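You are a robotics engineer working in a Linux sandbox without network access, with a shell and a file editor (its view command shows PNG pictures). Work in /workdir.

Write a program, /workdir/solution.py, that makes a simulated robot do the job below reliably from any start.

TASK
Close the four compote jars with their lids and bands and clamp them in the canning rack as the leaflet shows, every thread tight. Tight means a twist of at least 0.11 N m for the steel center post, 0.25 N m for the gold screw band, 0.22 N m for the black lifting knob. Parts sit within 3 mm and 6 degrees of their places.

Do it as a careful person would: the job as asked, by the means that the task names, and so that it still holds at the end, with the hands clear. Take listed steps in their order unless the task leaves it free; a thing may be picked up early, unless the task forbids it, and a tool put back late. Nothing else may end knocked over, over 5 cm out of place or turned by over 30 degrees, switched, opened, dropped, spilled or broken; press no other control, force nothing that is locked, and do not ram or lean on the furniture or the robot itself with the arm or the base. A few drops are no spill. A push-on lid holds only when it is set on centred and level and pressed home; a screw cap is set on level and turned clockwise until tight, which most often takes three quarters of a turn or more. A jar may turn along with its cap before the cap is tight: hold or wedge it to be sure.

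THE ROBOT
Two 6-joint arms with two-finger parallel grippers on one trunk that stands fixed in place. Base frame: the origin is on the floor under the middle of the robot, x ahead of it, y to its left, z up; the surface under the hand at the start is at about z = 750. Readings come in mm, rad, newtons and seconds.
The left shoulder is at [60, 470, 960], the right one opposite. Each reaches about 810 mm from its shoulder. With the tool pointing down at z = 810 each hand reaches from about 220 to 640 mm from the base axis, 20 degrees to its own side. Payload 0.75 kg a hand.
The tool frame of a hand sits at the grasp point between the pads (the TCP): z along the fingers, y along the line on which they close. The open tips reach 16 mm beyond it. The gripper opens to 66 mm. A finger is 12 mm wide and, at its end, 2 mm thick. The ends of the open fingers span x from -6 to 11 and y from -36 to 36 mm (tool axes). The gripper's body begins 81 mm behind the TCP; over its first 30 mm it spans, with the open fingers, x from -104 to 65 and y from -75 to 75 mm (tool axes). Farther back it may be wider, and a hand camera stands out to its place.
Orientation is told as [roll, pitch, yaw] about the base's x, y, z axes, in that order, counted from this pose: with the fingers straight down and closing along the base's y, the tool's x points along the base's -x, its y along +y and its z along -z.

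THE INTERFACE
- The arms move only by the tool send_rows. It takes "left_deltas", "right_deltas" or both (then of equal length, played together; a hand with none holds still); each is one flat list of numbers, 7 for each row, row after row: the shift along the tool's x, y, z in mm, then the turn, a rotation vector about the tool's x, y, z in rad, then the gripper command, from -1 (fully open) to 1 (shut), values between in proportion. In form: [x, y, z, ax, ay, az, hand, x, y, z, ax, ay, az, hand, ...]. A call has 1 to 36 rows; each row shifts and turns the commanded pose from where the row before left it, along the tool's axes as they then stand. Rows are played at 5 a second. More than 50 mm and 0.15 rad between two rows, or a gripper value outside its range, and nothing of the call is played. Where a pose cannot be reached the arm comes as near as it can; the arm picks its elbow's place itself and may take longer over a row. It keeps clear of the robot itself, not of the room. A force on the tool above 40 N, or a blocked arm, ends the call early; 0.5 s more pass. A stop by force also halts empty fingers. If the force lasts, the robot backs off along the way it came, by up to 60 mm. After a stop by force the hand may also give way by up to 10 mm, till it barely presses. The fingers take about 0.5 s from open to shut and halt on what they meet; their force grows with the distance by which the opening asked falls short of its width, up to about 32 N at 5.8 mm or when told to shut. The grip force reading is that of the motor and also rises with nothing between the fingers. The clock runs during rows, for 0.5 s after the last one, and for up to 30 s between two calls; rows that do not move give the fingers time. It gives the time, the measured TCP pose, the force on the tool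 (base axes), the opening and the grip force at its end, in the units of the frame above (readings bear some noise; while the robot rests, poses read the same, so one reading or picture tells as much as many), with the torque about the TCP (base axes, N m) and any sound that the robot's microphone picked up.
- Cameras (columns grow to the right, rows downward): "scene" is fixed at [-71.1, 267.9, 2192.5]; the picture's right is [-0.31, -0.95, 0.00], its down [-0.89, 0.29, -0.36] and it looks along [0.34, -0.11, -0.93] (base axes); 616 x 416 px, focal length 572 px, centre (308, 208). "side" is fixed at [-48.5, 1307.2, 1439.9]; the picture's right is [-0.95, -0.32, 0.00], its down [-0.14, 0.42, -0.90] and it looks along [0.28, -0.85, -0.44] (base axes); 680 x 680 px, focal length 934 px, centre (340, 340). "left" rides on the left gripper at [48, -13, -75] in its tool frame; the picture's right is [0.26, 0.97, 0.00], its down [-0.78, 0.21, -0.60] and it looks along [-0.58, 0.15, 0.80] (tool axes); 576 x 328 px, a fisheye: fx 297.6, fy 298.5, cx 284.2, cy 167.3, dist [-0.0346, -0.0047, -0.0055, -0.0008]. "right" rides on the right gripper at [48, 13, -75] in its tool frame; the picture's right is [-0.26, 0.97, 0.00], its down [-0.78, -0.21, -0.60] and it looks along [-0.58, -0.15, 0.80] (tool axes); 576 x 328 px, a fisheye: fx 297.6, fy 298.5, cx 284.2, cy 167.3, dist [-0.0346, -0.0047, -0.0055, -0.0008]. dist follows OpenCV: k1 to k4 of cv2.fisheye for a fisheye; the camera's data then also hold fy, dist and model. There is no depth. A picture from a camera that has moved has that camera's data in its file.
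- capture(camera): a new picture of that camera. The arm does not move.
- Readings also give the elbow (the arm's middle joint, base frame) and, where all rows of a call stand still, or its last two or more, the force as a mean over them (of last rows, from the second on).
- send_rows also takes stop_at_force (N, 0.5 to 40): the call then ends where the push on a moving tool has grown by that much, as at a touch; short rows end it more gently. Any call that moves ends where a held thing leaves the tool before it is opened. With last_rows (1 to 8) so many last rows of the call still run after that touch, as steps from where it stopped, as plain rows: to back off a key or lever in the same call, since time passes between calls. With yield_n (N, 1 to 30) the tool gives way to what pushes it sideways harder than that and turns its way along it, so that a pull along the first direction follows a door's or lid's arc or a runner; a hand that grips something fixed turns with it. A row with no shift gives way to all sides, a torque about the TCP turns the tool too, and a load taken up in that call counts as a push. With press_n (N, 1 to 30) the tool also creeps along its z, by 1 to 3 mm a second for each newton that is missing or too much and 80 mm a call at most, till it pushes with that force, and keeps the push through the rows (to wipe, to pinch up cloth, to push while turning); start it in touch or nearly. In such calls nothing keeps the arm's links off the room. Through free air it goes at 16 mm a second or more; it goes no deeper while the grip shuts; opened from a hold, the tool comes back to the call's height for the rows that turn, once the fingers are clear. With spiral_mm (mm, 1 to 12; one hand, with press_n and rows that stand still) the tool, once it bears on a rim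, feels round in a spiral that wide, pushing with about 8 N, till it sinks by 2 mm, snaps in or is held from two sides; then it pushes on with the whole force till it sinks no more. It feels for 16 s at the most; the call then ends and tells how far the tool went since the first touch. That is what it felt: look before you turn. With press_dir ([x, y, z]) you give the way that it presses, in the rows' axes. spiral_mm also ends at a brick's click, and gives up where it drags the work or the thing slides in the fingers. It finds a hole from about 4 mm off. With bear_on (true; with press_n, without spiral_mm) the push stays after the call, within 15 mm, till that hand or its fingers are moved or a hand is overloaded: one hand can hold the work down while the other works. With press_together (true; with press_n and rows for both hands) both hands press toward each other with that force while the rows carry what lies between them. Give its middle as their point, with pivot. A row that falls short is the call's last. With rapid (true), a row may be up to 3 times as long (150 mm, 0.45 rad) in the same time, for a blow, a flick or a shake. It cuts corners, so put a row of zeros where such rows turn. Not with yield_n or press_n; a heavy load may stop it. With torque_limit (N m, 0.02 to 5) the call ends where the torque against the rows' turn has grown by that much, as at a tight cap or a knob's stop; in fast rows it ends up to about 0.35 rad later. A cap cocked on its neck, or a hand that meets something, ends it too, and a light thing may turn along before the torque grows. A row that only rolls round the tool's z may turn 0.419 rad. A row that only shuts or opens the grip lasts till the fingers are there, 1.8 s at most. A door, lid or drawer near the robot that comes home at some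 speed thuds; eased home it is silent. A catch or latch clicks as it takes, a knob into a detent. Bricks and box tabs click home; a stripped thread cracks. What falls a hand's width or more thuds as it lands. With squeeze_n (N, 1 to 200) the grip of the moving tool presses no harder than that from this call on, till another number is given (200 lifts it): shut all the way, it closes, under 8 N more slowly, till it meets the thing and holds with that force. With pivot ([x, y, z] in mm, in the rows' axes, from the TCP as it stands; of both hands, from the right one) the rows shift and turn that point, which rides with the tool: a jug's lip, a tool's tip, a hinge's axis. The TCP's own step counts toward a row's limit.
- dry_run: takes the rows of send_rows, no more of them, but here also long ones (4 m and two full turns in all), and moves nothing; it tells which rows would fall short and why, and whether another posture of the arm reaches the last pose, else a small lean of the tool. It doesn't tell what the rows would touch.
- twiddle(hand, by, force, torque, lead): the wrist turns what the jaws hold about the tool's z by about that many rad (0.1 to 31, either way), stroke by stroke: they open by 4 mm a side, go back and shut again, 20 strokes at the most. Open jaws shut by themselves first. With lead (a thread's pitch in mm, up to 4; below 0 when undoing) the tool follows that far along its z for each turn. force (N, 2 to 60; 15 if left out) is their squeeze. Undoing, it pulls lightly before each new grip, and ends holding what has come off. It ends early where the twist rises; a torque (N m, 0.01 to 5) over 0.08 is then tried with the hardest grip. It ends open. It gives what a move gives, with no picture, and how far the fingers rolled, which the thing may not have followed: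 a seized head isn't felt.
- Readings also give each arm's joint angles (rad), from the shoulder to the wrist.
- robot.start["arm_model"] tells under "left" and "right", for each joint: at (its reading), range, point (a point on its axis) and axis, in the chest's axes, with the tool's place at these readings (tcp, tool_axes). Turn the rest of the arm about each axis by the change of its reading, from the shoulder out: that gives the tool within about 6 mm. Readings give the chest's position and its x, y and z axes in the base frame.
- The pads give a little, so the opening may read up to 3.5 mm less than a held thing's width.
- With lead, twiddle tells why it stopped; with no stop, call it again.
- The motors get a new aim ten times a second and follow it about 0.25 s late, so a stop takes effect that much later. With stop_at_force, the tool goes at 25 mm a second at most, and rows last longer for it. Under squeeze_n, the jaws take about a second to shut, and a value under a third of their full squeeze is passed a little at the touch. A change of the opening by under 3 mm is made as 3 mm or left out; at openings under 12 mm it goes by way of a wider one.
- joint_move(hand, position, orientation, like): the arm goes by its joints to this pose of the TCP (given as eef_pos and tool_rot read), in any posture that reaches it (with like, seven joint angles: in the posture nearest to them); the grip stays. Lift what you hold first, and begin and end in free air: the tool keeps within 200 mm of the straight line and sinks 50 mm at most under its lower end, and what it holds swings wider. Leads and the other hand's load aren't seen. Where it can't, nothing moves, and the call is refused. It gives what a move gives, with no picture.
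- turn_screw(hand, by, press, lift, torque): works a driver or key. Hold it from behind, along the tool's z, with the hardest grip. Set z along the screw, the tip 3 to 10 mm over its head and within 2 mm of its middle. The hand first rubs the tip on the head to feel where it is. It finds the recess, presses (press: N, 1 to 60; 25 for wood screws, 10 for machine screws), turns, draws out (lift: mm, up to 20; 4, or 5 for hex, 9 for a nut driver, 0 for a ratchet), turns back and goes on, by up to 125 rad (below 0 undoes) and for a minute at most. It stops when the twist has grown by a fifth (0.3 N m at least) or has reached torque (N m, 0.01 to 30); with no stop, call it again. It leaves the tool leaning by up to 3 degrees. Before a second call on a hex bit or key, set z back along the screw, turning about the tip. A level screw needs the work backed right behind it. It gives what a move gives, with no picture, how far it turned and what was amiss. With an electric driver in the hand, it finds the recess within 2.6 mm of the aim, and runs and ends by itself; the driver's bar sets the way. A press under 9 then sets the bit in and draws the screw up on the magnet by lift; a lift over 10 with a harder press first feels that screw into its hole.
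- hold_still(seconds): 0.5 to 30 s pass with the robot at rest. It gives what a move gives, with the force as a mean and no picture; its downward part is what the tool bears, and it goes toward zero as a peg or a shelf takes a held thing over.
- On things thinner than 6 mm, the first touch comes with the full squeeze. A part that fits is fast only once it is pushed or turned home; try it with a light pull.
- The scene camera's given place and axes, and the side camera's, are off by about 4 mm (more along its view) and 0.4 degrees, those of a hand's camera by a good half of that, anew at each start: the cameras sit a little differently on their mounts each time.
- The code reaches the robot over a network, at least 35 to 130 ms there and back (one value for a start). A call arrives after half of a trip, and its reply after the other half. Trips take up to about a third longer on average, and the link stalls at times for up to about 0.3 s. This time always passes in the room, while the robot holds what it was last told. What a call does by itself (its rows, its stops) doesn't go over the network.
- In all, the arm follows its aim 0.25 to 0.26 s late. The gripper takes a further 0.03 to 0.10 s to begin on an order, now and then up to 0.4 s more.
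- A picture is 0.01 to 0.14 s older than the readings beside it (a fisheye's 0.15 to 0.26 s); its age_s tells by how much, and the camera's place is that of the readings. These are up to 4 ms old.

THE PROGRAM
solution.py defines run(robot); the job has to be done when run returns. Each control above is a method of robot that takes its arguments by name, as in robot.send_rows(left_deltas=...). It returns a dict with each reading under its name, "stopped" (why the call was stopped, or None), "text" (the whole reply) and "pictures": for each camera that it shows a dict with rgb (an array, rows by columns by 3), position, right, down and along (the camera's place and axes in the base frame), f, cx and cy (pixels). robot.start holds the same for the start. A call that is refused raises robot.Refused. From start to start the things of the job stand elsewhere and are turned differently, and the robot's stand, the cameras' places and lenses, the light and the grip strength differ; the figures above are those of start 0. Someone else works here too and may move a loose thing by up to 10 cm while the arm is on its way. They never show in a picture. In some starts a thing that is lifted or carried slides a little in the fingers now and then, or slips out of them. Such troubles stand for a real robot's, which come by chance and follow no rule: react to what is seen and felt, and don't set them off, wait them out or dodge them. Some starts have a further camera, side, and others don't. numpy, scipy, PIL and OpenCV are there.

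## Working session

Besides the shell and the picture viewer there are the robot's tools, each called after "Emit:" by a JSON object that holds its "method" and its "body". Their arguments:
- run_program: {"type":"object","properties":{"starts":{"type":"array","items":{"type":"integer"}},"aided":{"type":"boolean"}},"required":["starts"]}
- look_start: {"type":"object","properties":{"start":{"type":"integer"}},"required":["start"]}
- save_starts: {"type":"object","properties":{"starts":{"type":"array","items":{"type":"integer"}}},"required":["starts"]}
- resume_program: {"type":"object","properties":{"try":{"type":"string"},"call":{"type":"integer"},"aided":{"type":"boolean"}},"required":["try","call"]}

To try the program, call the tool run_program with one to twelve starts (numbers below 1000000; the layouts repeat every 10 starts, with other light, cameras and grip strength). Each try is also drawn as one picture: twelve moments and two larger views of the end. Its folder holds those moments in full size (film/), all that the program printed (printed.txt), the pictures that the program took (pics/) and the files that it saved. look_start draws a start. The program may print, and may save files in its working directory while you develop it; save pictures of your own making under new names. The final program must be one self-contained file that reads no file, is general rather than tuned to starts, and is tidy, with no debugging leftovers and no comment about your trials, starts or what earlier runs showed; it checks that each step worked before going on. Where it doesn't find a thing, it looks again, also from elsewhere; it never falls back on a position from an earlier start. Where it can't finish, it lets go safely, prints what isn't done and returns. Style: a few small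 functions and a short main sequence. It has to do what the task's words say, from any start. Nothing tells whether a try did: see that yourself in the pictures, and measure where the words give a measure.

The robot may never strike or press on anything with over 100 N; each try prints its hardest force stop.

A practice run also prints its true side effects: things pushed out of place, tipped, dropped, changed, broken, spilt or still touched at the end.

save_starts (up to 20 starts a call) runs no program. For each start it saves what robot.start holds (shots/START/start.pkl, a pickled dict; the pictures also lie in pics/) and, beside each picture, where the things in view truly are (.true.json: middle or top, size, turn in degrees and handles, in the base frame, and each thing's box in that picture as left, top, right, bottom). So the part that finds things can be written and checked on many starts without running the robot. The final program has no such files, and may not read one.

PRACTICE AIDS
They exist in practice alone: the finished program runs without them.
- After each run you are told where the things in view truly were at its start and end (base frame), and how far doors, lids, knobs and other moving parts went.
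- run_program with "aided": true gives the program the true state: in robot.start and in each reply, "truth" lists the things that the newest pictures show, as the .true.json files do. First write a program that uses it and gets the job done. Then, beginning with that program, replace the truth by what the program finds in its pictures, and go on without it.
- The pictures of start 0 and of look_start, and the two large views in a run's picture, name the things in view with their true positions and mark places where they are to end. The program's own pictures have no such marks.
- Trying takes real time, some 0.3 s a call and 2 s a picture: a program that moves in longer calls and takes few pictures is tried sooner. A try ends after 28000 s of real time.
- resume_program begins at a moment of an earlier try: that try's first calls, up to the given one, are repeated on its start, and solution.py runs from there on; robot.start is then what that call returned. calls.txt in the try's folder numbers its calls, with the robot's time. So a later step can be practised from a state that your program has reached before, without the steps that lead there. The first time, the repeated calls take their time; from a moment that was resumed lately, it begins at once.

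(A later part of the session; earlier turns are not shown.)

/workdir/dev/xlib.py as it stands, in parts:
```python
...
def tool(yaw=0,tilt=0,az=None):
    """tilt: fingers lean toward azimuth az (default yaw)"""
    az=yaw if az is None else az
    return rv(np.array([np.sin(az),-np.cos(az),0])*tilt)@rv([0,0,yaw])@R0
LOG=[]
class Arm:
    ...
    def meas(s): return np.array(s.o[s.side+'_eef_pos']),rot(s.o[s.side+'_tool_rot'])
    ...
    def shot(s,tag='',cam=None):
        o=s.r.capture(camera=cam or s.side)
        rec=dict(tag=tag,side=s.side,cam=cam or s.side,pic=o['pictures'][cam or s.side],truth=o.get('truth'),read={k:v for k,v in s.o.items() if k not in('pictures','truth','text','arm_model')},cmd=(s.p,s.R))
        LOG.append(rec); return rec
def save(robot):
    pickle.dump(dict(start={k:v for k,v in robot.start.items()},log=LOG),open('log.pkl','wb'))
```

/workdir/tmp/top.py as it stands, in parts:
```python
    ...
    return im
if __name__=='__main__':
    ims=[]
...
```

```bash
cd /workdir; head -16 runs/004_start8/printed.txt | cut -c1-700; ls runs/004_start8/pics | grep png | tr '\n' ' '; cat > dev/mont.py <<'E'
import sys,glob,numpy as np,cv2
from PIL import Image
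def mont(ims,cols,scale=1,out='/workdir/tmp/a.png'):
    ims=[cv2.resize(np.asarray(i),None,fx=scale,fy=scale,interpolation=cv2.INTER_CUBIC if scale>=1 else cv2.INTER_AREA) for i in ims]
    h=max(i.shape[0] for i in ims);w=max(i.shape[1] for i in ims)
    rows=(len(ims)+cols-1)//cols
    W=np.zeros((rows*h,cols*w,3),np.uint8)
    for k,i in enumerate(ims): W[k//cols*h:k//cols*h+i.shape[0],k%cols*w:k%cols*w+i.shape[1]]=i[...,:3]
    Image.fromarray(W).save(out)
if __name__=='__main__':
    run=glob.glob('/workdir/runs/'+sys.argv[1]+'*')[0]
    fs=[f for n in sys.argv[4:] for f in sorted(glob.glob(f'{run}/pics/{n}*.png'))]
    ims=[]
    for f in fs:
        im=np.array(Image.open(f).convert('RGB'))
        if 'left' in f or 'right' in f: im=im[::-1,::-1].copy()
        cv2.putText(im,f.split('/')[-1][:-4],(2,12),0,0.4,(0,255,0),1)
        ims.append(im)
    mont(ims,int(sys.argv[2]),float(sys.argv[3]))
E
```

```text
go r [ 400. -200. 1000.] err [ 1.4 -1.7 -5.3] [ 0.12  0.63 -0.4 ] F [3.7, 3.5, 0.3] M [-0.06, 0.06, 0.01] gap 66.1 0.0  
go r [600. -50. 930.] err [-0.4 -2.6  2.3] [ 0.44  0.68 -0.38] F [-4.5, -4.6, 0.1] M [0.02, 0.04, -0.02] gap 66.1 0.0  
go r [660. -20. 900.] err [-22.   -9.9  65.6] [ 3.59 -0.46  0.27] F [-6.9, -7.6, 7.9] M [0.05, -0.03, 0.07] gap 66.1 0.1  
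go r [680. -20. 930.] err [-40.6  -9.2  35.2] [ 4.01 -1.08  0.26] F [-1.4, -1.3, 6.3] M [0.04, -0.04, 0.02] gap 66.1 0.1  
go r [660.  30. 870.] err [-22.6 -58.3 102.3] [ 4.21 -1.45  0.14] F [-8.1, -9.1, 8.3] M [0.01, -0.05, 0.06] gap 66.1 0.0  
go r [680. -70. 880.] err [ -49.8  -20.8 -105.8] [-6.82 10.04 -0.73] F [5.7, 5.4, -0.6] M [0.07, -0.06, 0.05] gap 65.7 0.0 stopped in row 4 (right hand): the force on the tool passed its limit at 40 N (the readings are from after the stop); the commanded pose is now the measured one ['stops so far: 1, the hardest at 40 N', 'stopped in row 4 (right hand): the force on the tool passed its limit at 40 N (the readings are from after the stop); the commanded pose is now the measured one']
go r [ 350. -300. 1000.] err [0.  0.2 4.6] [ 0.4  -0.51  0.57] F [2.7, 2.0, 0.5] M [0.02, -0.13, -0.03] gap 66.1 0.0  ['stops so far: 1, the hardest at 40 N']
go l [520. 180. 950.] err [1.6 0.9 1. ] [0.   0.29 0.  ] F [-5.7, 3.7, -1.2] M [-0.02, -0.1, 0.0] gap 66.1 0.0  ['stops so far: 1, the hardest at 40 N']
go l [520. 180. 880.] err [ 3.1 -0.4  4.6] [-0.17 -0.11 -0.  ] F [0.3, -0.4, 2.1] M [0.1, 0.05, -0.02] gap 66.1 0.1  ['stops so far: 1, the hardest at 40 N']
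go l [520. 180. 830.] err [ 4.2 -0.5  5.7] [-0.17 -0.11 -0.  ] F [0.3, -0.4, 1.7] M [0.09, 0.08, -0.01] gap 66.1 0.0  ['stops so far: 1, the hardest at 40 N']
go l [470. 180. 830.] err [ -0.2   1.6 -10.3] [ 0.69  1.32 -0.12] F [5.0, -3.5, -1.8] M [0.1, 0.08, 0.0] gap 66.1 0.0  ['stops so far: 1, the hardest at 40 N']
go l [470. 180. 950.] err [  0.3   0.2 -13.6] [0.8  1.49 0.1 ] F [1.0, -0.8, -1.8] M [-0.05, -0.05, 0.01] gap 66.1 0.0  ['stops so far: 1, the hardest at 40 N']
go l [378. 120. 900.] err [ 1.8  1.5 -8.6] [ 0.92  0.63 -0.01] F [3.7, -4.7, -0.9] M [0.05, 0.11, 0.02] gap 66.1 0.1  ['stops so far: 1, the hardest at 40 N']
go l [345. 160. 900.] err [ 0.1 -1.1 -5.4] [ 0.69  0.4  -0.  ] F [2.7, -3.1, -0.5] M [0.08, 0.07, 0.02] gap 66.1 0.1  ['stops so far: 1, the hardest at 40 N']
go l [347. 202. 860.] err [ 0.8 -0.2 -5.4] [0.63 0.4  0.11] F [4.1, -3.0, -1.1] M [0.03, 0.09, -0.01] gap 66.1 0.1  ['stops so far: 1, the hardest at 40 N']
go l [367. 391. 900.] err [ 2.8 -2.3 -4.3] [-0.29  0.11  0.  ] F [2.6, -1.8, -0.2] M [0.0, -0.12, -0.01] gap 66.1 0.0  ['stops so far: 1, the hardest at 40 N']
000_left.png 000_right.png 000_scene.png 000_side.png 005_right.png 007_right.png 009_right.png 011_right.png 015_left.png 017_left.png 020_left.png 022_left.png 025_left.png 028_left.png 030_left.png 034_left.png 038_left.png 043_left.png 048_right.png 051_right.png 053_right.png 055_right.png 058_scene.png 059_side.png 
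```

```bash
cd /workdir; python3 dev/mont.py 004 2 1.6 005 015 017 020 022 025 028 030
```

```text
(no output)
```

View /workdir/tmp/a.png

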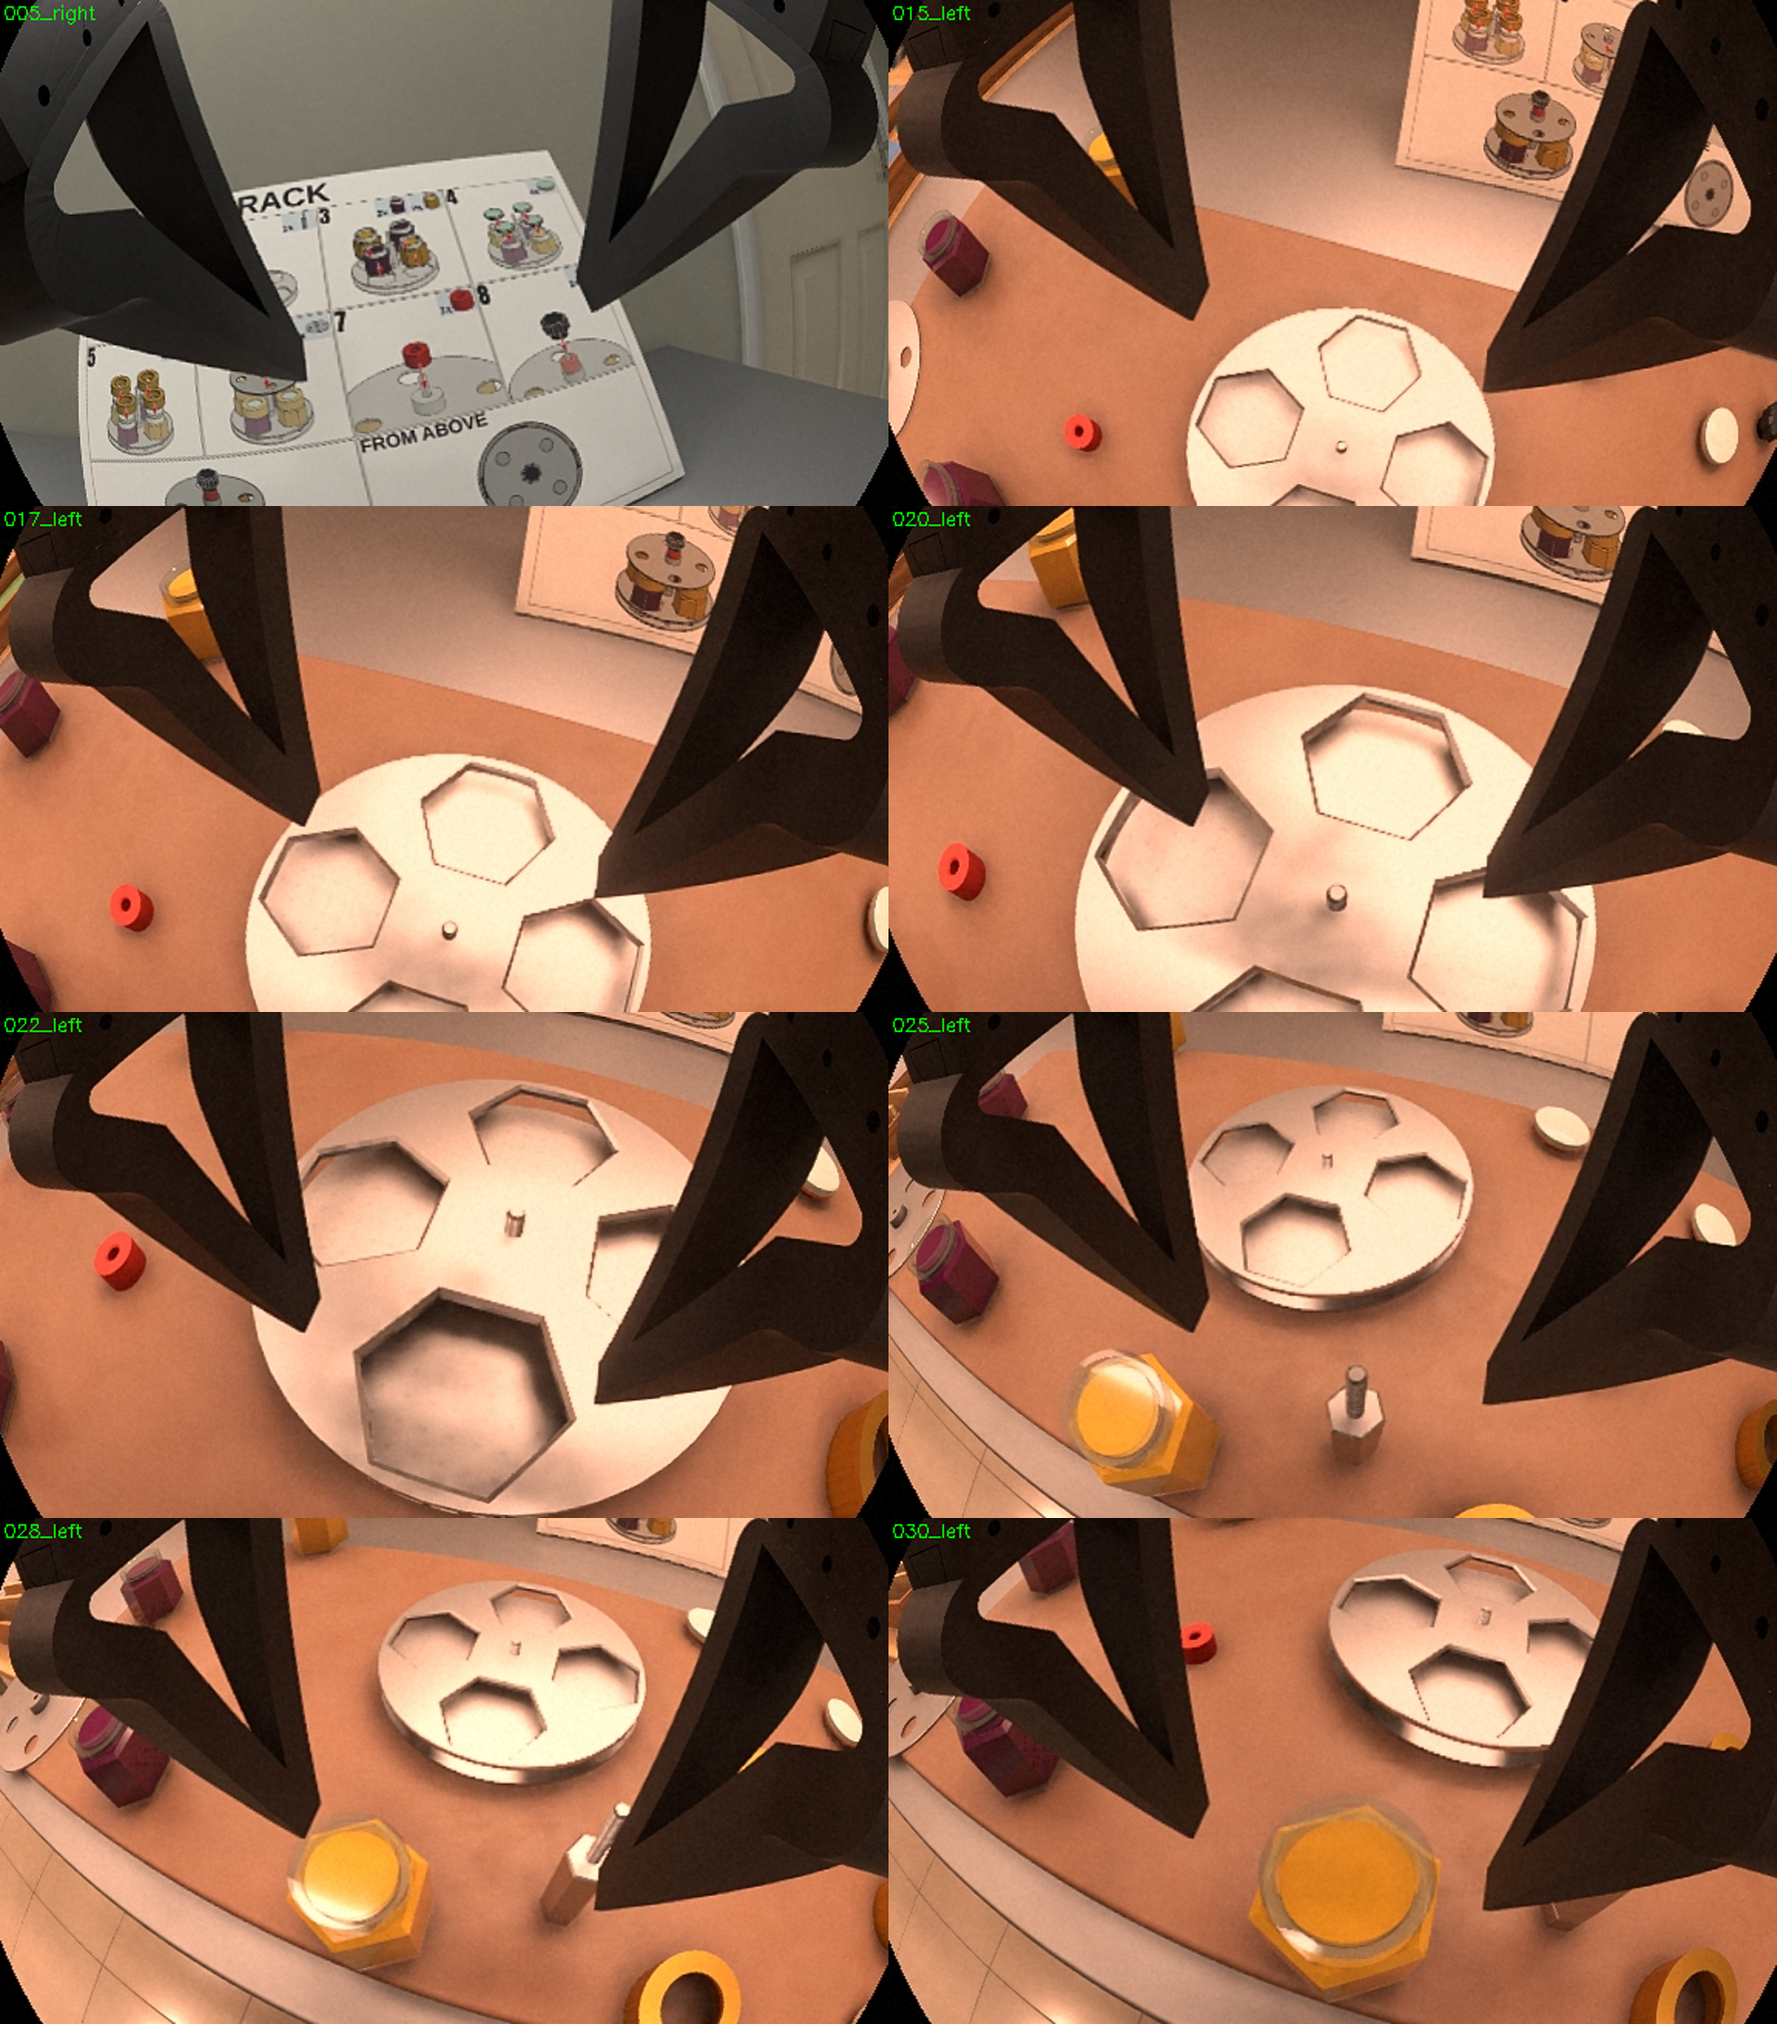

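```bash
cd /workdir; python3 dev/mont.py 004 2 1.5 034 038 043 048 051 053 055 007
```

```text
(no output)
```

View /workdir/tmp/a.png

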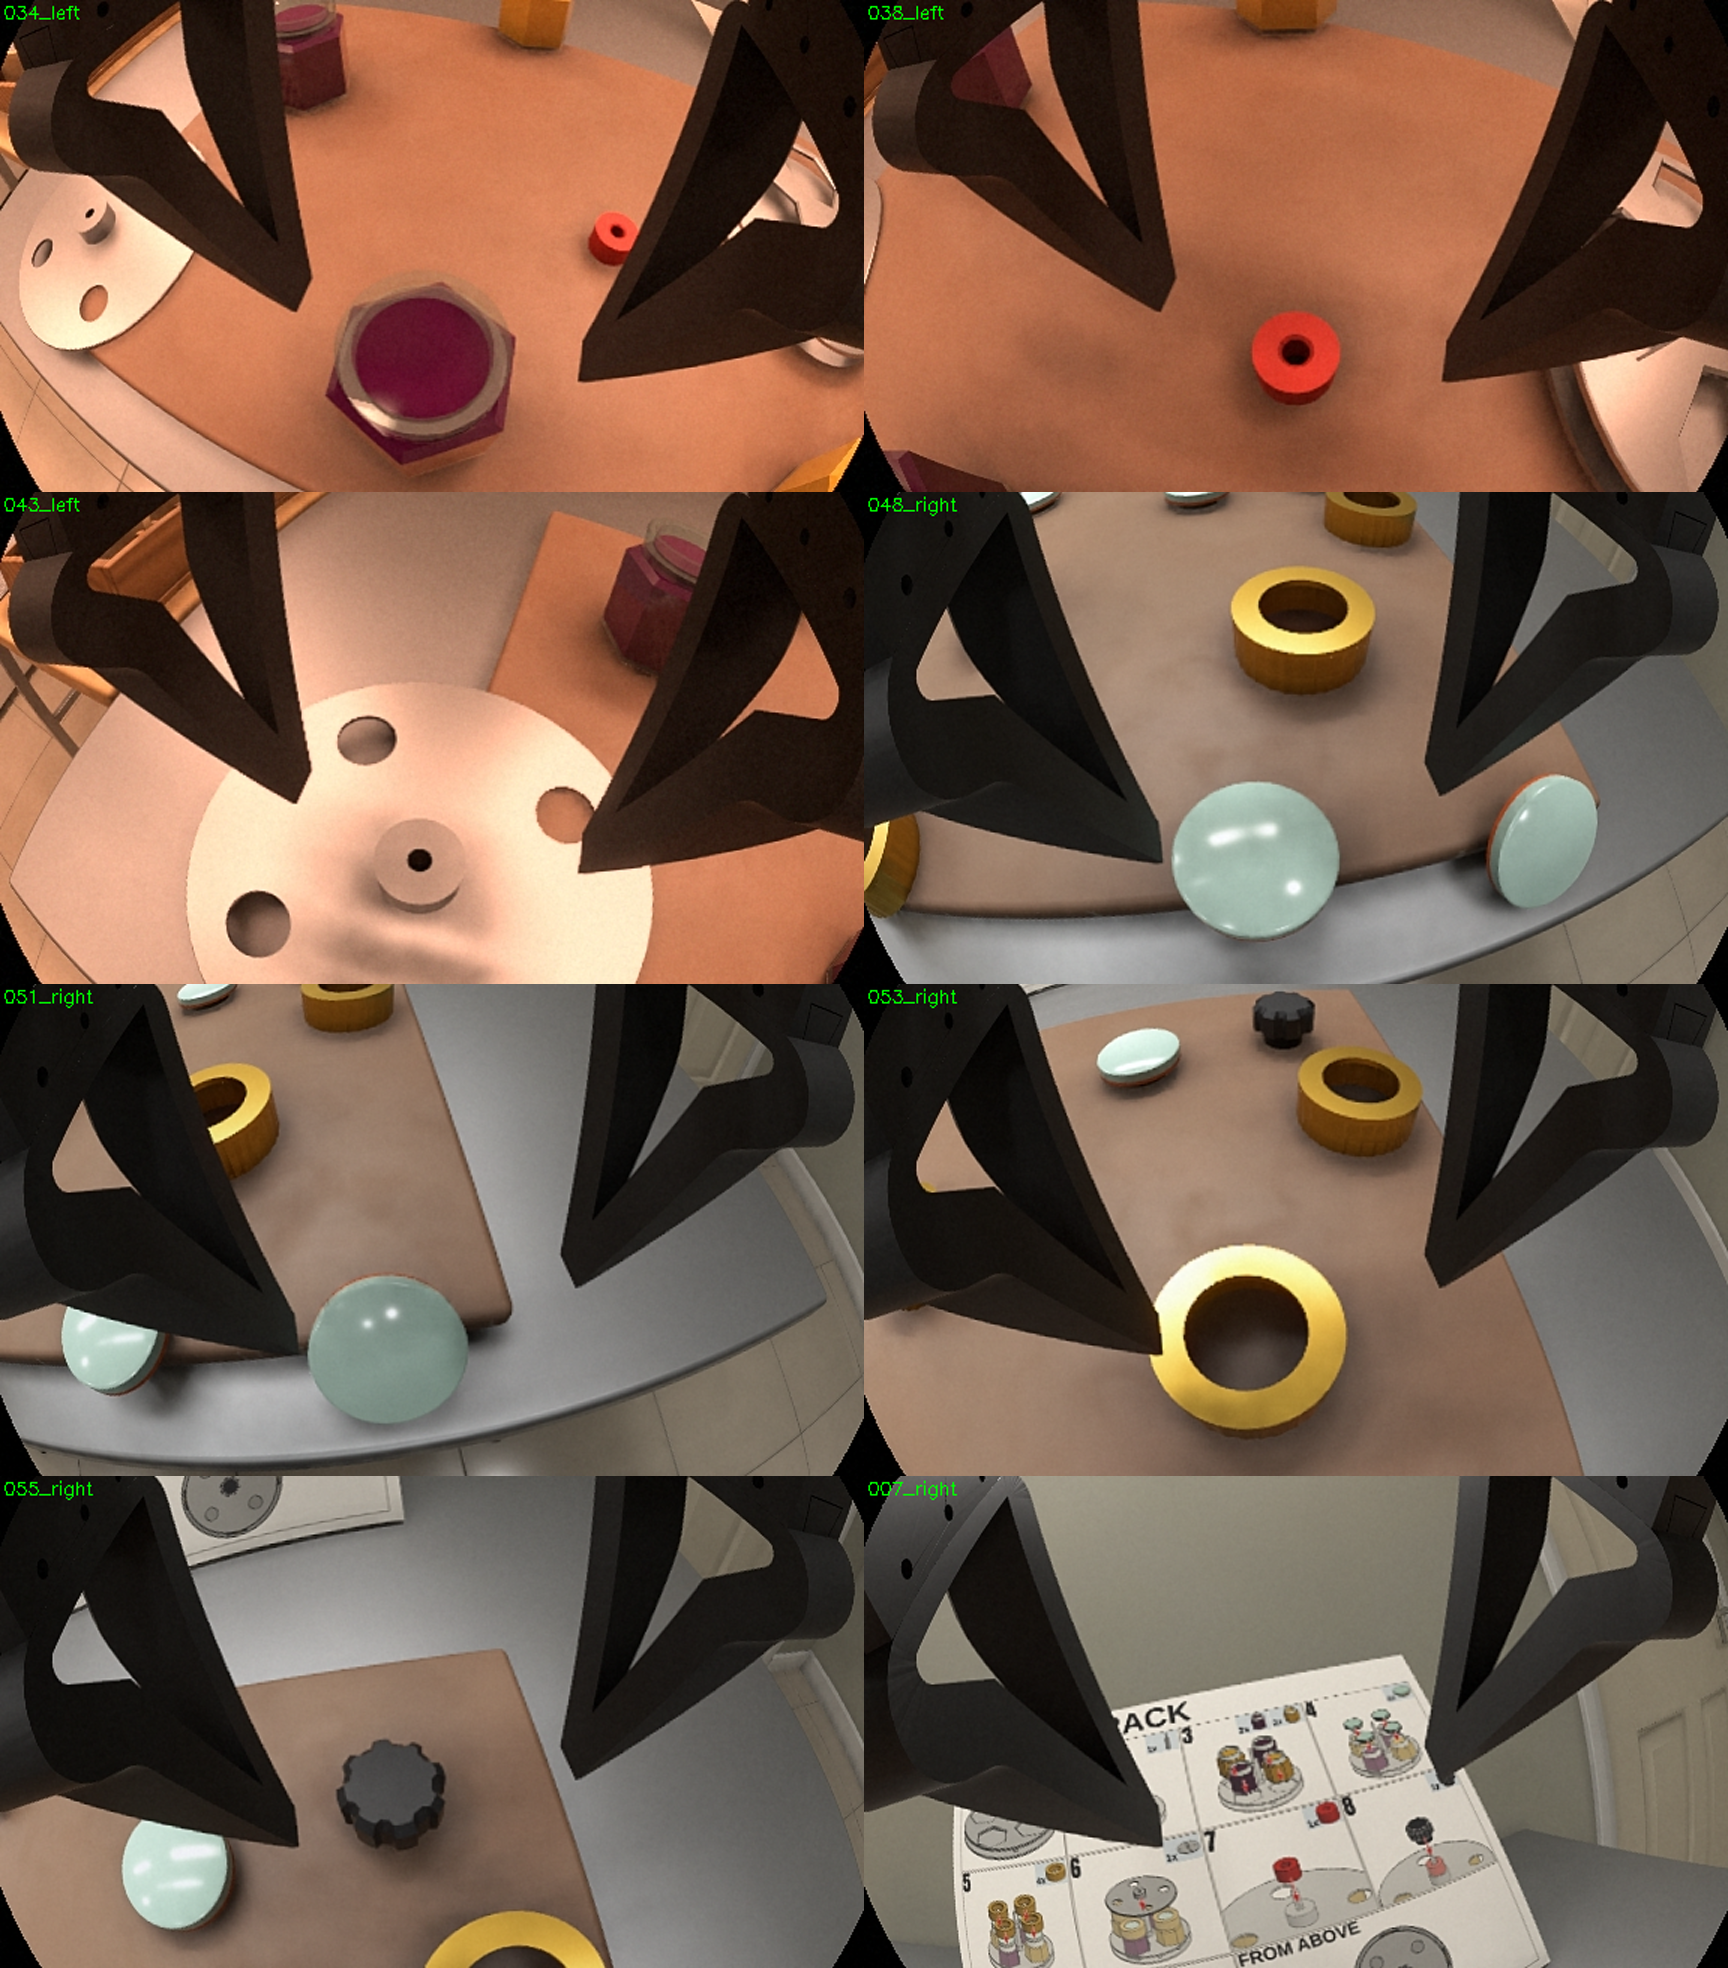

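```bash
cd /workdir; cat > dev/kin.py <<'E'
import numpy as np
from scipy.spatial.transform import Rotation as Rot
def rv(v): return Rot.from_rotvec(v).as_matrix()
def lg(R): return Rot.from_matrix(R).as_rotvec()
R0=np.diag([-1.,1,-1])
def rot(rpy): return Rot.from_euler('xyz',rpy).as_matrix()@R0
IDX=[0,1,3,4,5,6]
class Kin:
    def __init__(s,start,side):
        m=start['arm_model'][side]
        s.at=np.array(m['at'])[IDX]; s.rng=np.array(m['range'])[IDX]
        s.pt=np.array(m['point'])[IDX]+[0,0,960]; s.ax=np.array(m['axis'])[IDX]; s.ax/=np.linalg.norm(s.ax,axis=1)[:,None]
        s.tcp=np.array(m['tcp'])+[0,0,960]; s.R=Rot.from_matrix(np.array(m['tool_axes']).T).as_matrix()
    def fk(s,q,full=False):
        R=np.eye(3);t=np.zeros(3);P=[];A=[]
        for i in range(6):
            P.append(R@s.pt[i]+t);A.append(R@s.ax[i])
            r=rv(s.ax[i]*(q[i]-s.at[i]))
            t=t+R@(s.pt[i]-r@s.pt[i]);R=R@r
        p=R@s.tcp+t
        if full:
            P=np.array(P);A=np.array(A)
            return p,R@s.R,np.vstack([np.cross(A,p-P).T,A.T]),P,A
        return p,R@s.R
    def ik(s,p,R,q):
        q=np.array(q,float)
        for i in range(50):
            a,B,J,_,_=s.fk(q,True)
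            e=np.r_[p-a,200*lg(R@B.T)];J=J*np.r_[1,1,1,200,200,200][:,None]
            if np.linalg.norm(e)<1e-3:break
            d=np.linalg.solve(J.T@J+1*np.eye(6),J.T@e); q+=d*min(1,.3/np.abs(d).max())
        return q,np.linalg.norm(e)
E
cat > tmp/t1.py <<'E'
import sys; sys.path.insert(0,'/workdir/dev')
from kin import *
import pickle
np.set_printoptions(precision=2,suppress=True,linewidth=200)
D=pickle.load(open('runs/004_start8/log.pkl','rb'))
for side in('left','right'):
    K=Kin(D['start'],side)
    p,R,J,P,A=K.fk(np.zeros(6),True); print(side,p,R,P,A,sep='\n')
for r in D['log'][:-2]:
    k=r['side'];K=Kin(D['start'],k);o=r['read']
    q=np.array(o[k+'_joint angles'])[IDX]
    p,R=K.fk(q);mp=np.array(o[k+'_eef_pos']);mR=rot(o[k+'_tool_rot'])
    c=r['pic'];C=np.array([c['right'],c['down'],c['along']]).T
    qc,e=K.ik(*r['cmd'],q)
    print(k[0],r['tag'],p-mp,np.degrees(lg(R@mR.T)),'cam',mR.T@(c['position']-mp),np.degrees(lg(mR.T@C)),'dq',np.degrees(q-qc))
E
python3 tmp/t1.py
```

```text
left
[ 119.34  470.01 1759.69]
[[ 1.  0. -0.]
 [-0.  1.  0.]
 [ 0. -0.  1.]]
[[  60.    470.    912.  ]
 [  60.    470.    960.  ]
 [ 119.52  469.94 1260.02]
 [ 119.53  470.06 1460.04]
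 [ 119.49  470.03 1559.98]
 [ 119.44  470.   1664.69]]
[[ 0.  0. -1.]
 [ 0.  1.  0.]
 [ 0.  1.  0.]
 [ 0. -0. -1.]
 [ 0.  1. -0.]
 [ 0. -0. -1.]]
right
[ 119.38 -470.04 1759.92]
[[ 1. -0. -0.]
 [ 0.  1. -0.]
 [ 0.  0.  1.]]
[[  60.   -470.    911.9 ]
 [  60.   -470.    960.  ]
 [ 119.47 -470.   1260.  ]
 [ 119.52 -470.   1460.  ]
 [ 119.45 -470.02 1560.09]
 [ 119.43 -470.06 1664.9 ]]
[[ 0.  0.  1.]
 [ 0.  1.  0.]
 [ 0.  1. -0.]
 [-0. -0.  1.]
 [ 0.  1.  0.]
 [-0. -0.  1.]]
r leaflet [ 0.06  0.01 -0.2 ] [ 0.08 -0.    0.03] cam [ 47.51  12.96 -75.3 ] [-25.71 -33.4  100.87] dq [ 0.4  -6.24 -0.    1.86  3.35 -0.93]
r leaflet [0.21 0.18 0.97] [ 0.07 -0.05 -0.03] cam [ 49.2   12.57 -74.03] [-25.33 -33.25 100.47] dq [ 1.7  -3.55  0.   -1.84  2.49  4.25]
r leaflet [0.25 0.03 0.04] [-0.05 -0.02  0.05] cam [ 47.32  12.93 -74.99] [-25.66 -33.36 100.83] dq [-2.39 -9.44  0.    0.8   4.21 -2.28]
r leaflet [ 0.32 -0.38 -0.08] [0.07 0.05 0.04] cam [ 44.65  13.7  -76.84] [-25.97 -33.4  101.05] dq [-0.08 -0.06  0.1   0.08 -0.15 -0.06]
l rack [-0.2  -0.22 -0.19] [ 0.01  0.02 -0.07] cam [ 48.48 -13.5  -75.16] [-31.12 -23.99  72.51] dq [-0.19  0.57 -1.19  0.15  0.88 -0.26]
l rack [ 0.16 -0.07  0.32] [-0.08 -0.02 -0.03] cam [ 48.35 -13.22 -74.86] [-31.06 -23.94  72.49] dq [-0.19  0.32 -1.54  0.15  0.97 -0.25]
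l rack [-0.49 -0.23 -0.38] [ 0.01  0.12 -0.02] cam [ 48.75 -13.93 -75.06] [-31.05 -23.93  72.45] dq [-0.19  0.37 -1.78  0.15  1.32 -0.25]
l rack [-0.35 -0.23 -0.03] [ 0.05 -0.04 -0.1 ] cam [ 48.8  -13.6  -74.97] [-31.17 -23.96  72.52] dq [-0.14  1.65 -0.88  0.14  0.7  -0.42]
l post [-0.16  0.32 -0.03] [0.01 0.03 0.02] cam [ 48.62 -13.4  -74.89] [-31.13 -23.97  72.44] dq [-0.24  1.28 -0.39 -0.15  0.25 -0.17]
l post [0.16 0.42 0.25] [-0.01  0.03  0.12] cam [ 48.53 -13.6  -75.23] [-31.14 -23.94  72.46] dq [ 0.1   1.   -0.46 -0.15  0.25  0.28]
l jar [ 0.49  0.14 -0.05] [-0.08  0.   -0.01] cam [ 48.55 -13.58 -75.02] [-31.1  -23.97  72.53] dq [-0.06  1.1  -0.49 -0.15  0.06  0.13]
l jar [-0.04 -0.26  0.01] [-0.06 -0.03 -0.01] cam [ 48.7  -13.8  -74.83] [-31.11 -24.    72.43] dq [ 0.07 -0.08 -0.55  0.5  -0.03 -0.39]
l collar [-0.29 -0.43 -0.4 ] [-0.02  0.13 -0.02] cam [ 48.57 -14.03 -74.92] [-31.08 -23.93  72.47] dq [-0.15 -0.24 -0.52  0.5   0.22 -0.31]
l plate [-0.34 -0.25 -0.14] [-0.04  0.01 -0.01] cam [ 48.65 -13.7  -74.98] [-31.13 -24.01  72.48] dq [-0.03 -0.12 -0.17  1.23  0.09 -0.8 ]
r lid [ 0.42 -0.58 -0.56] [-0.09 -0.01  0.01] cam [ 47.51  12.64 -75.05] [-25.64 -33.38 100.86] dq [ 0.05 -1.75  0.45 -0.45  0.14 -0.27]
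r lid [-0.1   0.44  0.05] [ 0.06 -0.06 -0.02] cam [ 47.65  12.75 -74.88] [-25.71 -33.37 100.86] dq [ 0.15 -0.48  0.04 -0.34  0.36 -0.17]
r band [ 0.39 -0.3  -0.1 ] [-0.06  0.04 -0.07] cam [ 47.48  12.81 -75.39] [-25.66 -33.36 100.8 ] dq [-0.07 -1.96  1.48 -0.21 -0.24 -0.46]
r knob [ 0.41 -0.3  -0.18] [-0.01 -0.    0.05] cam [ 47.22  13.06 -74.74] [-25.64 -33.34 100.82] dq [-0.16 -2.3   2.42  0.15 -0.66 -0.51]
```

```bash
cd /workdir; cat > dev/vis.py <<'E'
import numpy as np, cv2, pickle
from kin import *
from scipy.optimize import least_squares
from scipy.ndimage import map_coordinates
from PIL import Image
np.set_printoptions(precision=2,suppress=True,linewidth=200)
class View:
    def __init__(s,c):
        s.c=c; s.rgb=c['rgb']; s.p=np.array(c['position'],float)
        s.R=Rot.from_matrix(np.array([c['right'],c['down'],c['along']]).T).as_matrix()
        s.f=np.array([c['f'],c.get('fy',c['f'])]); s.o=np.array([c['cx'],c['cy']]); s.k=c.get('dist')
        if s.k is None: s.o=s.o-.5
        s.im=cv2.GaussianBlur(s.rgb.astype(np.float32),(0,0),0.7)
    def pix(s,X):
        if s.k is None: return X[...,:2]/X[...,2:]*s.f+s.o
        r=np.hypot(X[...,0],X[...,1])+1e-9; t=np.arctan2(r,X[...,2]); t2=t*t;k=s.k
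        return X[...,:2]*(t*(1+t2*(k[0]+t2*(k[1]+t2*(k[2]+t2*k[3]))))/r)[...,None]*s.f+s.o
    def proj(s,P,pose=None):
        p,R=pose or (s.p,s.R)
        return s.pix((P-p)@R)
    def ray(s,uv):
        d=(np.asarray(uv,float)-s.o)/s.f
        if s.k is None: return np.concatenate([d,np.ones(d.shape[:-1]+(1,))],-1)
        td=np.linalg.norm(d,axis=-1)+1e-9;t=td.copy();k=s.k
        for i in range(12):
            t2=t*t;t=td/(1+t2*(k[0]+t2*(k[1]+t2*(k[2]+t2*k[3]))))
        return np.concatenate([d*(np.sin(t)/td)[...,None],np.cos(t)[...,None]],-1)
    def onz(s,uv,z):
        d=s.ray(uv)@s.R.T
        return s.p+d*((z-s.p[2])/d[...,2])[...,None]
    def plan(s,c,z,half,res=0.4):
        g=np.arange(half,-half,-res);X,Y=np.meshgrid(c[0]+g,c[1]+g,indexing='ij')
        uv=s.proj(np.stack([X,Y,np.full_like(X,z)],-1)).astype(np.float32)
        return cv2.remap(s.rgb,uv[...,0],uv[...,1],cv2.INTER_CUBIC)
E
cat > tmp/t2.py <<'E'
import sys; sys.path.insert(0,'/workdir/dev')
from vis import *; from mont import mont
D=pickle.load(open('runs/004_start8/log.pkl','rb'))
ims=[]
for i in (4,5,6,7,8,20-2):
    v=View(D['log'][i]['pic']); im=v.plan((520,180),780,120).copy()
    for r in (50,85): cv2.circle(im,(300,300),int(r/.4),(0,255,0),1)
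    cv2.line(im,(300,0),(300,600),(0,255,0));cv2.line(im,(0,300),(600,300),(0,255,0))
    ims.append(im)
mont(ims,3,0.8)
E
python3 tmp/t2.py
```

```text
(no output)
```

View /workdir/tmp/a.png

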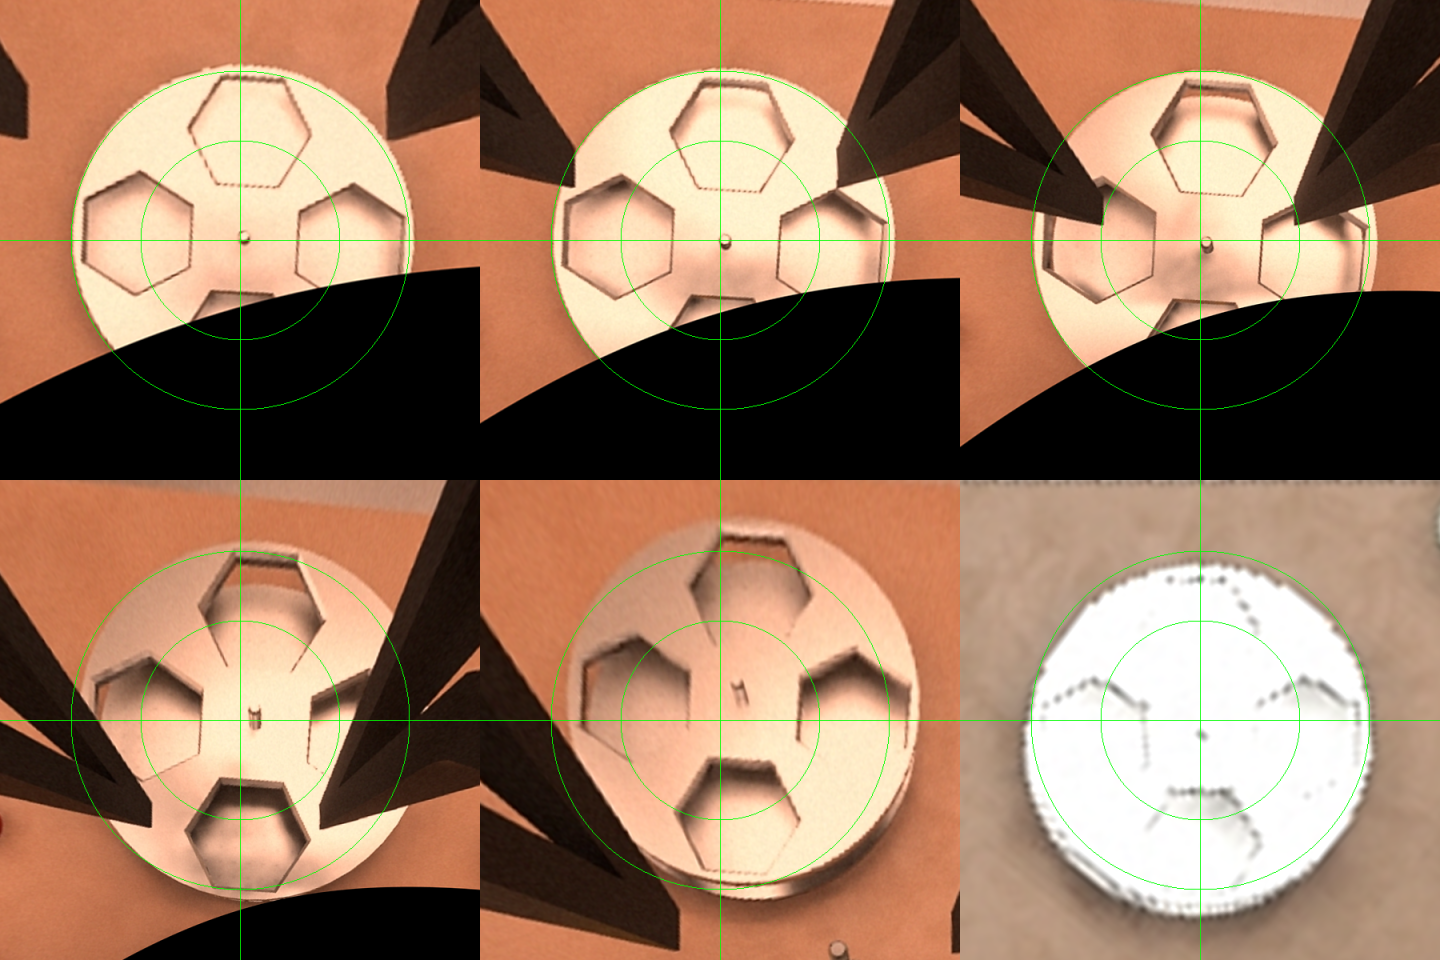

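```bash
cd /workdir; cat >> dev/xlib.py <<'E'
def Rz(a): return rv([0,0,a])
def Ry(a): return rv([0,a,0])
UP=np.array([59.5,0,300.]);L1=np.linalg.norm(UP);L2=300.;L3=199.7;BEND=np.arctan2(59.5,300)
def shoulder(side): return np.array([60,470 if side=='left' else -470,960.])
def fk(side,q,frames=False):
    A=Rz(q[0])@Ry(q[1]);e=shoulder(side)+A@UP
    B=A@Ry(q[2]);w=e+B[:,2]*L2
    C=B@Rz(q[3]);D=C@Ry(q[4]);R=D@Rz(q[5])
    p=w+R[:,2]*L3
    if frames:
        ax=np.array([[0,0,1],A[:,1],A[:,1],B[:,2],C[:,1],R[:,2]]);pt=np.array([shoulder(side)]*2+[e,w,w,w])
        return p,R,np.vstack([np.cross(ax,p-pt).T,ax.T])
    return p,R
def ik(side,p,R):
    w=p-R[:,2]*L3-shoulder(side);d=np.linalg.norm(w)
    c=(d*d-L1*L1-L2*L2)/(2*L1*L2)
    if c>1: return None
    b=np.arccos(c)
    q0=np.arctan2(w[1],w[0]);q2=b+BEND
    q1=np.arctan2(np.hypot(w[0],w[1]),w[2])-np.arctan2(L2*np.sin(b),L1+L2*c)-BEND
    M=(Rz(q0)@Ry(q1+q2)).T@R
    return np.array([q0,q1,q2,np.arctan2(M[1,2],M[0,2]),np.arccos(M[2,2]),np.arctan2(M[2,1],-M[2,0])])
def joints(o,side):
    q=np.array(o[side+'_joint angles'])[[0,1,3,4,5,6]]
    return q*[-1,1,1,-1,1,-1] if side=='left' else q
def reach(side,p,R): return np.linalg.norm(np.array(p)-R[:,2]*L3-shoulder(side))
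_go=Arm.go
REC=[]
def go(s,p,R=None,*a,**k):
    R=s.R if R is None else R
    if reach(s.side,p,R)>603: print('UNREACHABLE',p,reach(s.side,p,R)); return None
    o=_go(s,p,R,*a,**k)
    REC.append(dict(side=s.side,cmd=(np.array(p,float),R),read={k:v for k,v in o.items() if k not in('pictures','truth','text')},kw=k))
    return o
Arm.go=go
def save(robot):
    pickle.dump(dict(start={k:v for k,v in robot.start.items()},log=LOG,rec=REC),open('log.pkl','wb'))
def show(s,tag):
    o=s.o;mp,mR=s.meas();k=s.side
    extra=[l for l in o['text'].split('\n') if not l.startswith(('left','right','chest','time_s','stops so'))]
    qc=ik(k,s.p,s.R);qm=ik(k,mp,mR)
    dq=np.degrees(qm-qc) if qm is not None and qc is not None else ''
    print(tag,k[0],s.p.round(1),'err',(mp-s.p).round(1),'dq',dq,'F',o[k+'_force'],'M',o[k+'_moment'],'gap',o[k+'_finger_gap'],o[k+'_finger_force'],extra or '')
Arm.show=show
E
cat > solution.py <<'E'
import sys; sys.path.insert(0,'/workdir/dev')
from xlib import *
def run(robot):
    L=Arm(robot,'left');R=Arm(robot,'right')
    R.go([350,-300,1000],tool(0))
    L.go([480,180,950],tool(0),hold=2);L.shot('rack')
    p=np.array([480,180,880.])
    L.go(p,hold=2);L.shot('rack')
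    t=time.time()
    for d,n in(([0,0,-2],3),([0,0,3],10),([0,0,-3],10),([2,0,0],7),([-2,0,0],7),([0,2,0],6),([0,-2,0],6)):
        for i in range(n):
            p=p+d;L.go(p)
        L.shot('rack')
    print('time',time.time()-t)
    for yaw in (-2.5,-1.6,-.8,0,.8,1.6):
        c=np.array([520,180,880.])+tool(yaw)@[35,0,0]
        L.go(c,tool(yaw),hold=2);L.shot('rack')
    for yaw,tl in ((0,.5),(-.6,.5),(-1.2,.5),(-.6,.9),(0,.9),(-.6,-.3)):
        c=np.array([520,180,790.])-tool(yaw,tl)@[-15,0,90 if tl<.8 else 120]
        L.go(c,tool(yaw,tl),hold=2);L.shot('rack')
    L.go([500,330,900],tool(0),g=1,hold=4);L.shot('shut')
    L.go([520,330,800],hold=2)
    for z in range(785,720,-5):
        L.go([520,330,z],hold=2)
    L.shot('press')
    L.go([520,330,900],hold=2)
    for g in (.5,0,-.5):
        L.go(L.p,g=g,hold=3);L.shot('gap')
    L.go([520,180,900],g=1,hold=3);L.go([520,232,800],hold=2);L.go([520,232,780],hold=2,stop_at_force=5);L.shot('pocket')
    L.go(L.p+[0,25,0],hold=2);L.go(L.p+[0,15,0],hold=2);L.go(L.p+[0,15,0],hold=2);L.shot('pocket');L.shot('scene','scene')
    L.go(L.p+[0,-55,0],hold=2);L.go(L.p+[0,0,100]);L.go([400,350,1000],g=-1);L.shot('scene','scene')
    save(robot)
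    print('\n'*30)
E
```

```text
(no output)
```

Emit:
{"method": "run_program", "body": {"starts": [8]}}

```text
start 8: the program ran to its end; ended at 118 s after 121 calls; force stops 1, the hardest at 44 N; side effects: none; picture: runs/005_start8/film.png
truly, at the start (base frame, mm): apple compote jar middle [653.0, 405.0, 793.0], turned -156.0 degrees; glass jar lid middle [312.0, -198.0, 766.0], turned -98.0 degrees; blueberry compote jar middle [526.0, 528.0, 793.0], turned -6.0 degrees; glass jar lid middle [595.0, -86.0, 769.0], turned -179.0 degrees; apple compote jar middle [347.0, 202.0, 793.0], turned 36.0 degrees; glass jar lid middle [626.0, 35.0, 769.0], turned -156.0 degrees; blueberry compote jar middle [367.0, 391.0, 793.0], turned -142.0 degrees; glass jar lid middle [325.0, -107.0, 769.0], turned -164.0 degrees; hold-down plate middle [381.0, 598.0, 769.0], turned 87.0 degrees; red collar middle [466.0, 332.0, 768.0], turned -144.0 degrees; steel center post middle [378.0, 120.0, 810.0], turned -90.0 degrees; gold screw band middle [470.0, 10.0, 772.0], turned 9.0 degrees; gold screw band middle [338.0, 50.0, 772.0], turned 96.0 degrees; gold screw band middle [414.0, -138.0, 772.0], turned 82.0 degrees; gold screw band middle [516.0, -200.0, 772.0], turned 104.0 degrees; black lifting knob middle [588.0, -178.0, 774.0], turned -61.0 degrees
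truly, at the end (base frame, mm): apple compote jar middle [653.0, 405.0, 793.0], turned -156.0 degrees; glass jar lid middle [312.0, -198.0, 766.0], turned -98.0 degrees; blueberry compote jar middle [526.0, 528.0, 793.0], turned -6.0 degrees; glass jar lid middle [595.0, -86.0, 769.0], turned -179.0 degrees; apple compote jar middle [347.0, 202.0, 793.0], turned 36.0 degrees; glass jar lid middle [626.0, 35.0, 769.0], turned -156.0 degrees; blueberry compote jar middle [367.0, 391.0, 793.0], turned -142.0 degrees; glass jar lid middle [325.0, -107.0, 769.0], turned -164.0 degrees; hold-down plate middle [381.0, 598.0, 769.0], turned 87.0 degrees; red collar middle [466.0, 332.0, 768.0], turned -144.0 degrees; steel center post middle [378.0, 120.0, 810.0], turned -90.0 degrees; gold screw band middle [470.0, 10.0, 772.0], turned 9.0 degrees; gold screw band middle [338.0, 50.0, 772.0], turned 96.0 degrees; gold screw band middle [414.0, -138.0, 772.0], turned 82.0 degrees; gold screw band middle [516.0, -200.0, 772.0], turned 104.0 degrees; black lifting knob middle [588.0, -178.0, 774.0], turned -61.0 degrees
gap 0.0 25.2 
go l [520. 330. 735.] err [  54.4 -160.6   45.8] dq [ -12.05   -1.82    8.74 -139.84  -43.06  160.03] F [-2.9, 1.9, 15.3] M [-0.15, -0.06, 0.0] gap 0.0 24.1 
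go l [520. 330. 730.] err [  56.4 -161.4   50.5] dq [ -12.07   -2.15    8.3  -140.39  -42.68  160.47] F [-12.6, 8.0, 23.3] M [-0.1, 0.03, -0.03] gap 0.0 24.8 
go l [520. 330. 725.] err [  59.5 -159.8   56.2] dq [ -11.88   -2.66    7.84 -138.84  -42.71  158.56] F [1.4, -0.4, 0.0] M [0.06, 0.03, 0.04] gap 0.0 0.0 ['stopped in row 3 (left hand): the force on the tool passed its limit at 44 N (the readings are from after the stop); the commanded pose is now the measured one']
go l [520. 330. 900.] err [ 0.6 -1.8 -5.6] dq [ 0.    1.01 -0.26 -1.32  0.46  1.28] F [2.8, -1.6, -1.9] M [0.05, -0.03, 0.08] gap 0.0 0.1 
go l [520. 330. 900.] err [ 0.3 -1.8 -5.5] dq [-0.01  0.95 -0.2  -1.34  0.45  1.3 ] F [2.5, -0.6, -2.2] M [0.06, 0.01, 0.03] gap 16.0 0.0 
go l [520. 330. 900.] err [ 0.1 -1.9 -5.4] dq [-0.03  0.91 -0.16 -1.34  0.44  1.29] F [2.6, -1.0, -1.8] M [0.07, -0.03, 0.06] gap 33.1 0.1 
go l [520. 330. 900.] err [-0.2 -1.7 -5.3] dq [-0.01  0.84  0.03 -2.3   0.4   2.41] F [3.5, -0.4, -1.0] M [-0.04, 0.05, -0.07] gap 49.0 0.1 
go l [520. 180. 900.] err [-5.4 -0.6  1.7] dq [-0.16 -0.83  1.04 -6.64 -0.13  6.78] F [-3.0, 1.5, 1.8] M [0.06, 0.07, 0.0] gap 0.0 25.6 
go l [520. 232. 800.] err [ 1.  -3.2  7.6] dq [-0.18 -0.83 -0.06  1.    0.02 -0.91] F [-0.2, 0.0, 1.2] M [0.08, 0.09, 0.03] gap 0.0 25.7 
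go l [520. 232. 780.] err [-1.4 -1.5  4.7] dq [-0.1  -0.77  0.38  1.08 -0.01 -1.14] F [-0.8, 0.9, 2.2] M [0.04, 0.07, -0.01] gap 0.0 25.5 
go l [520. 257. 780.] err [ -3.  -18.4   3.4] dq [-1.86  0.21 -0.63  0.28  0.87 -0.03] F [4.9, -5.9, 2.0] M [0.08, 0.07, 0.0] gap 0.0 25.2 
go l [520. 272. 780.] err [ -5.8 -28.2   5.1] dq [-3.01  0.14 -0.71  0.1   1.14 -0.12] F [3.9, -8.7, 1.7] M [0.04, 0.06, 0.08] gap 0.0 25.8 
go l [520. 287. 780.] err [ -6.8 -30.5   5.5] dq [-3.4  -0.01 -0.51 -0.43  1.13  0.22] F [3.6, -9.2, 2.2] M [0.07, 0.06, 0.1] gap 0.0 25.3 
go l [520. 232. 780.] err [-4.7 -3.   2.5] dq [-0.44 -0.6   0.92 -0.19  0.72  0.12] F [-2.5, 2.2, 1.9] M [-0.05, -0.07, 0.04] gap 0.0 25.8 
go l [520. 232. 880.] err [ -6.2  -1.7 -10.7] dq [-0.29  0.81  0.86 -5.77  0.52  4.87] F [1.1, 0.0, -1.5] M [-0.05, 0.04, -0.09] gap 0.0 25.2 
go l [ 400.  350. 1000.] err [-0.3 -0.9 -0.5] dq [ 0.14  0.01  0.38 -2.02 -0.24  1.95] F [2.4, -1.0, 0.5] M [-0.01, -0.08, 0.04] gap 65.7 0.2
```

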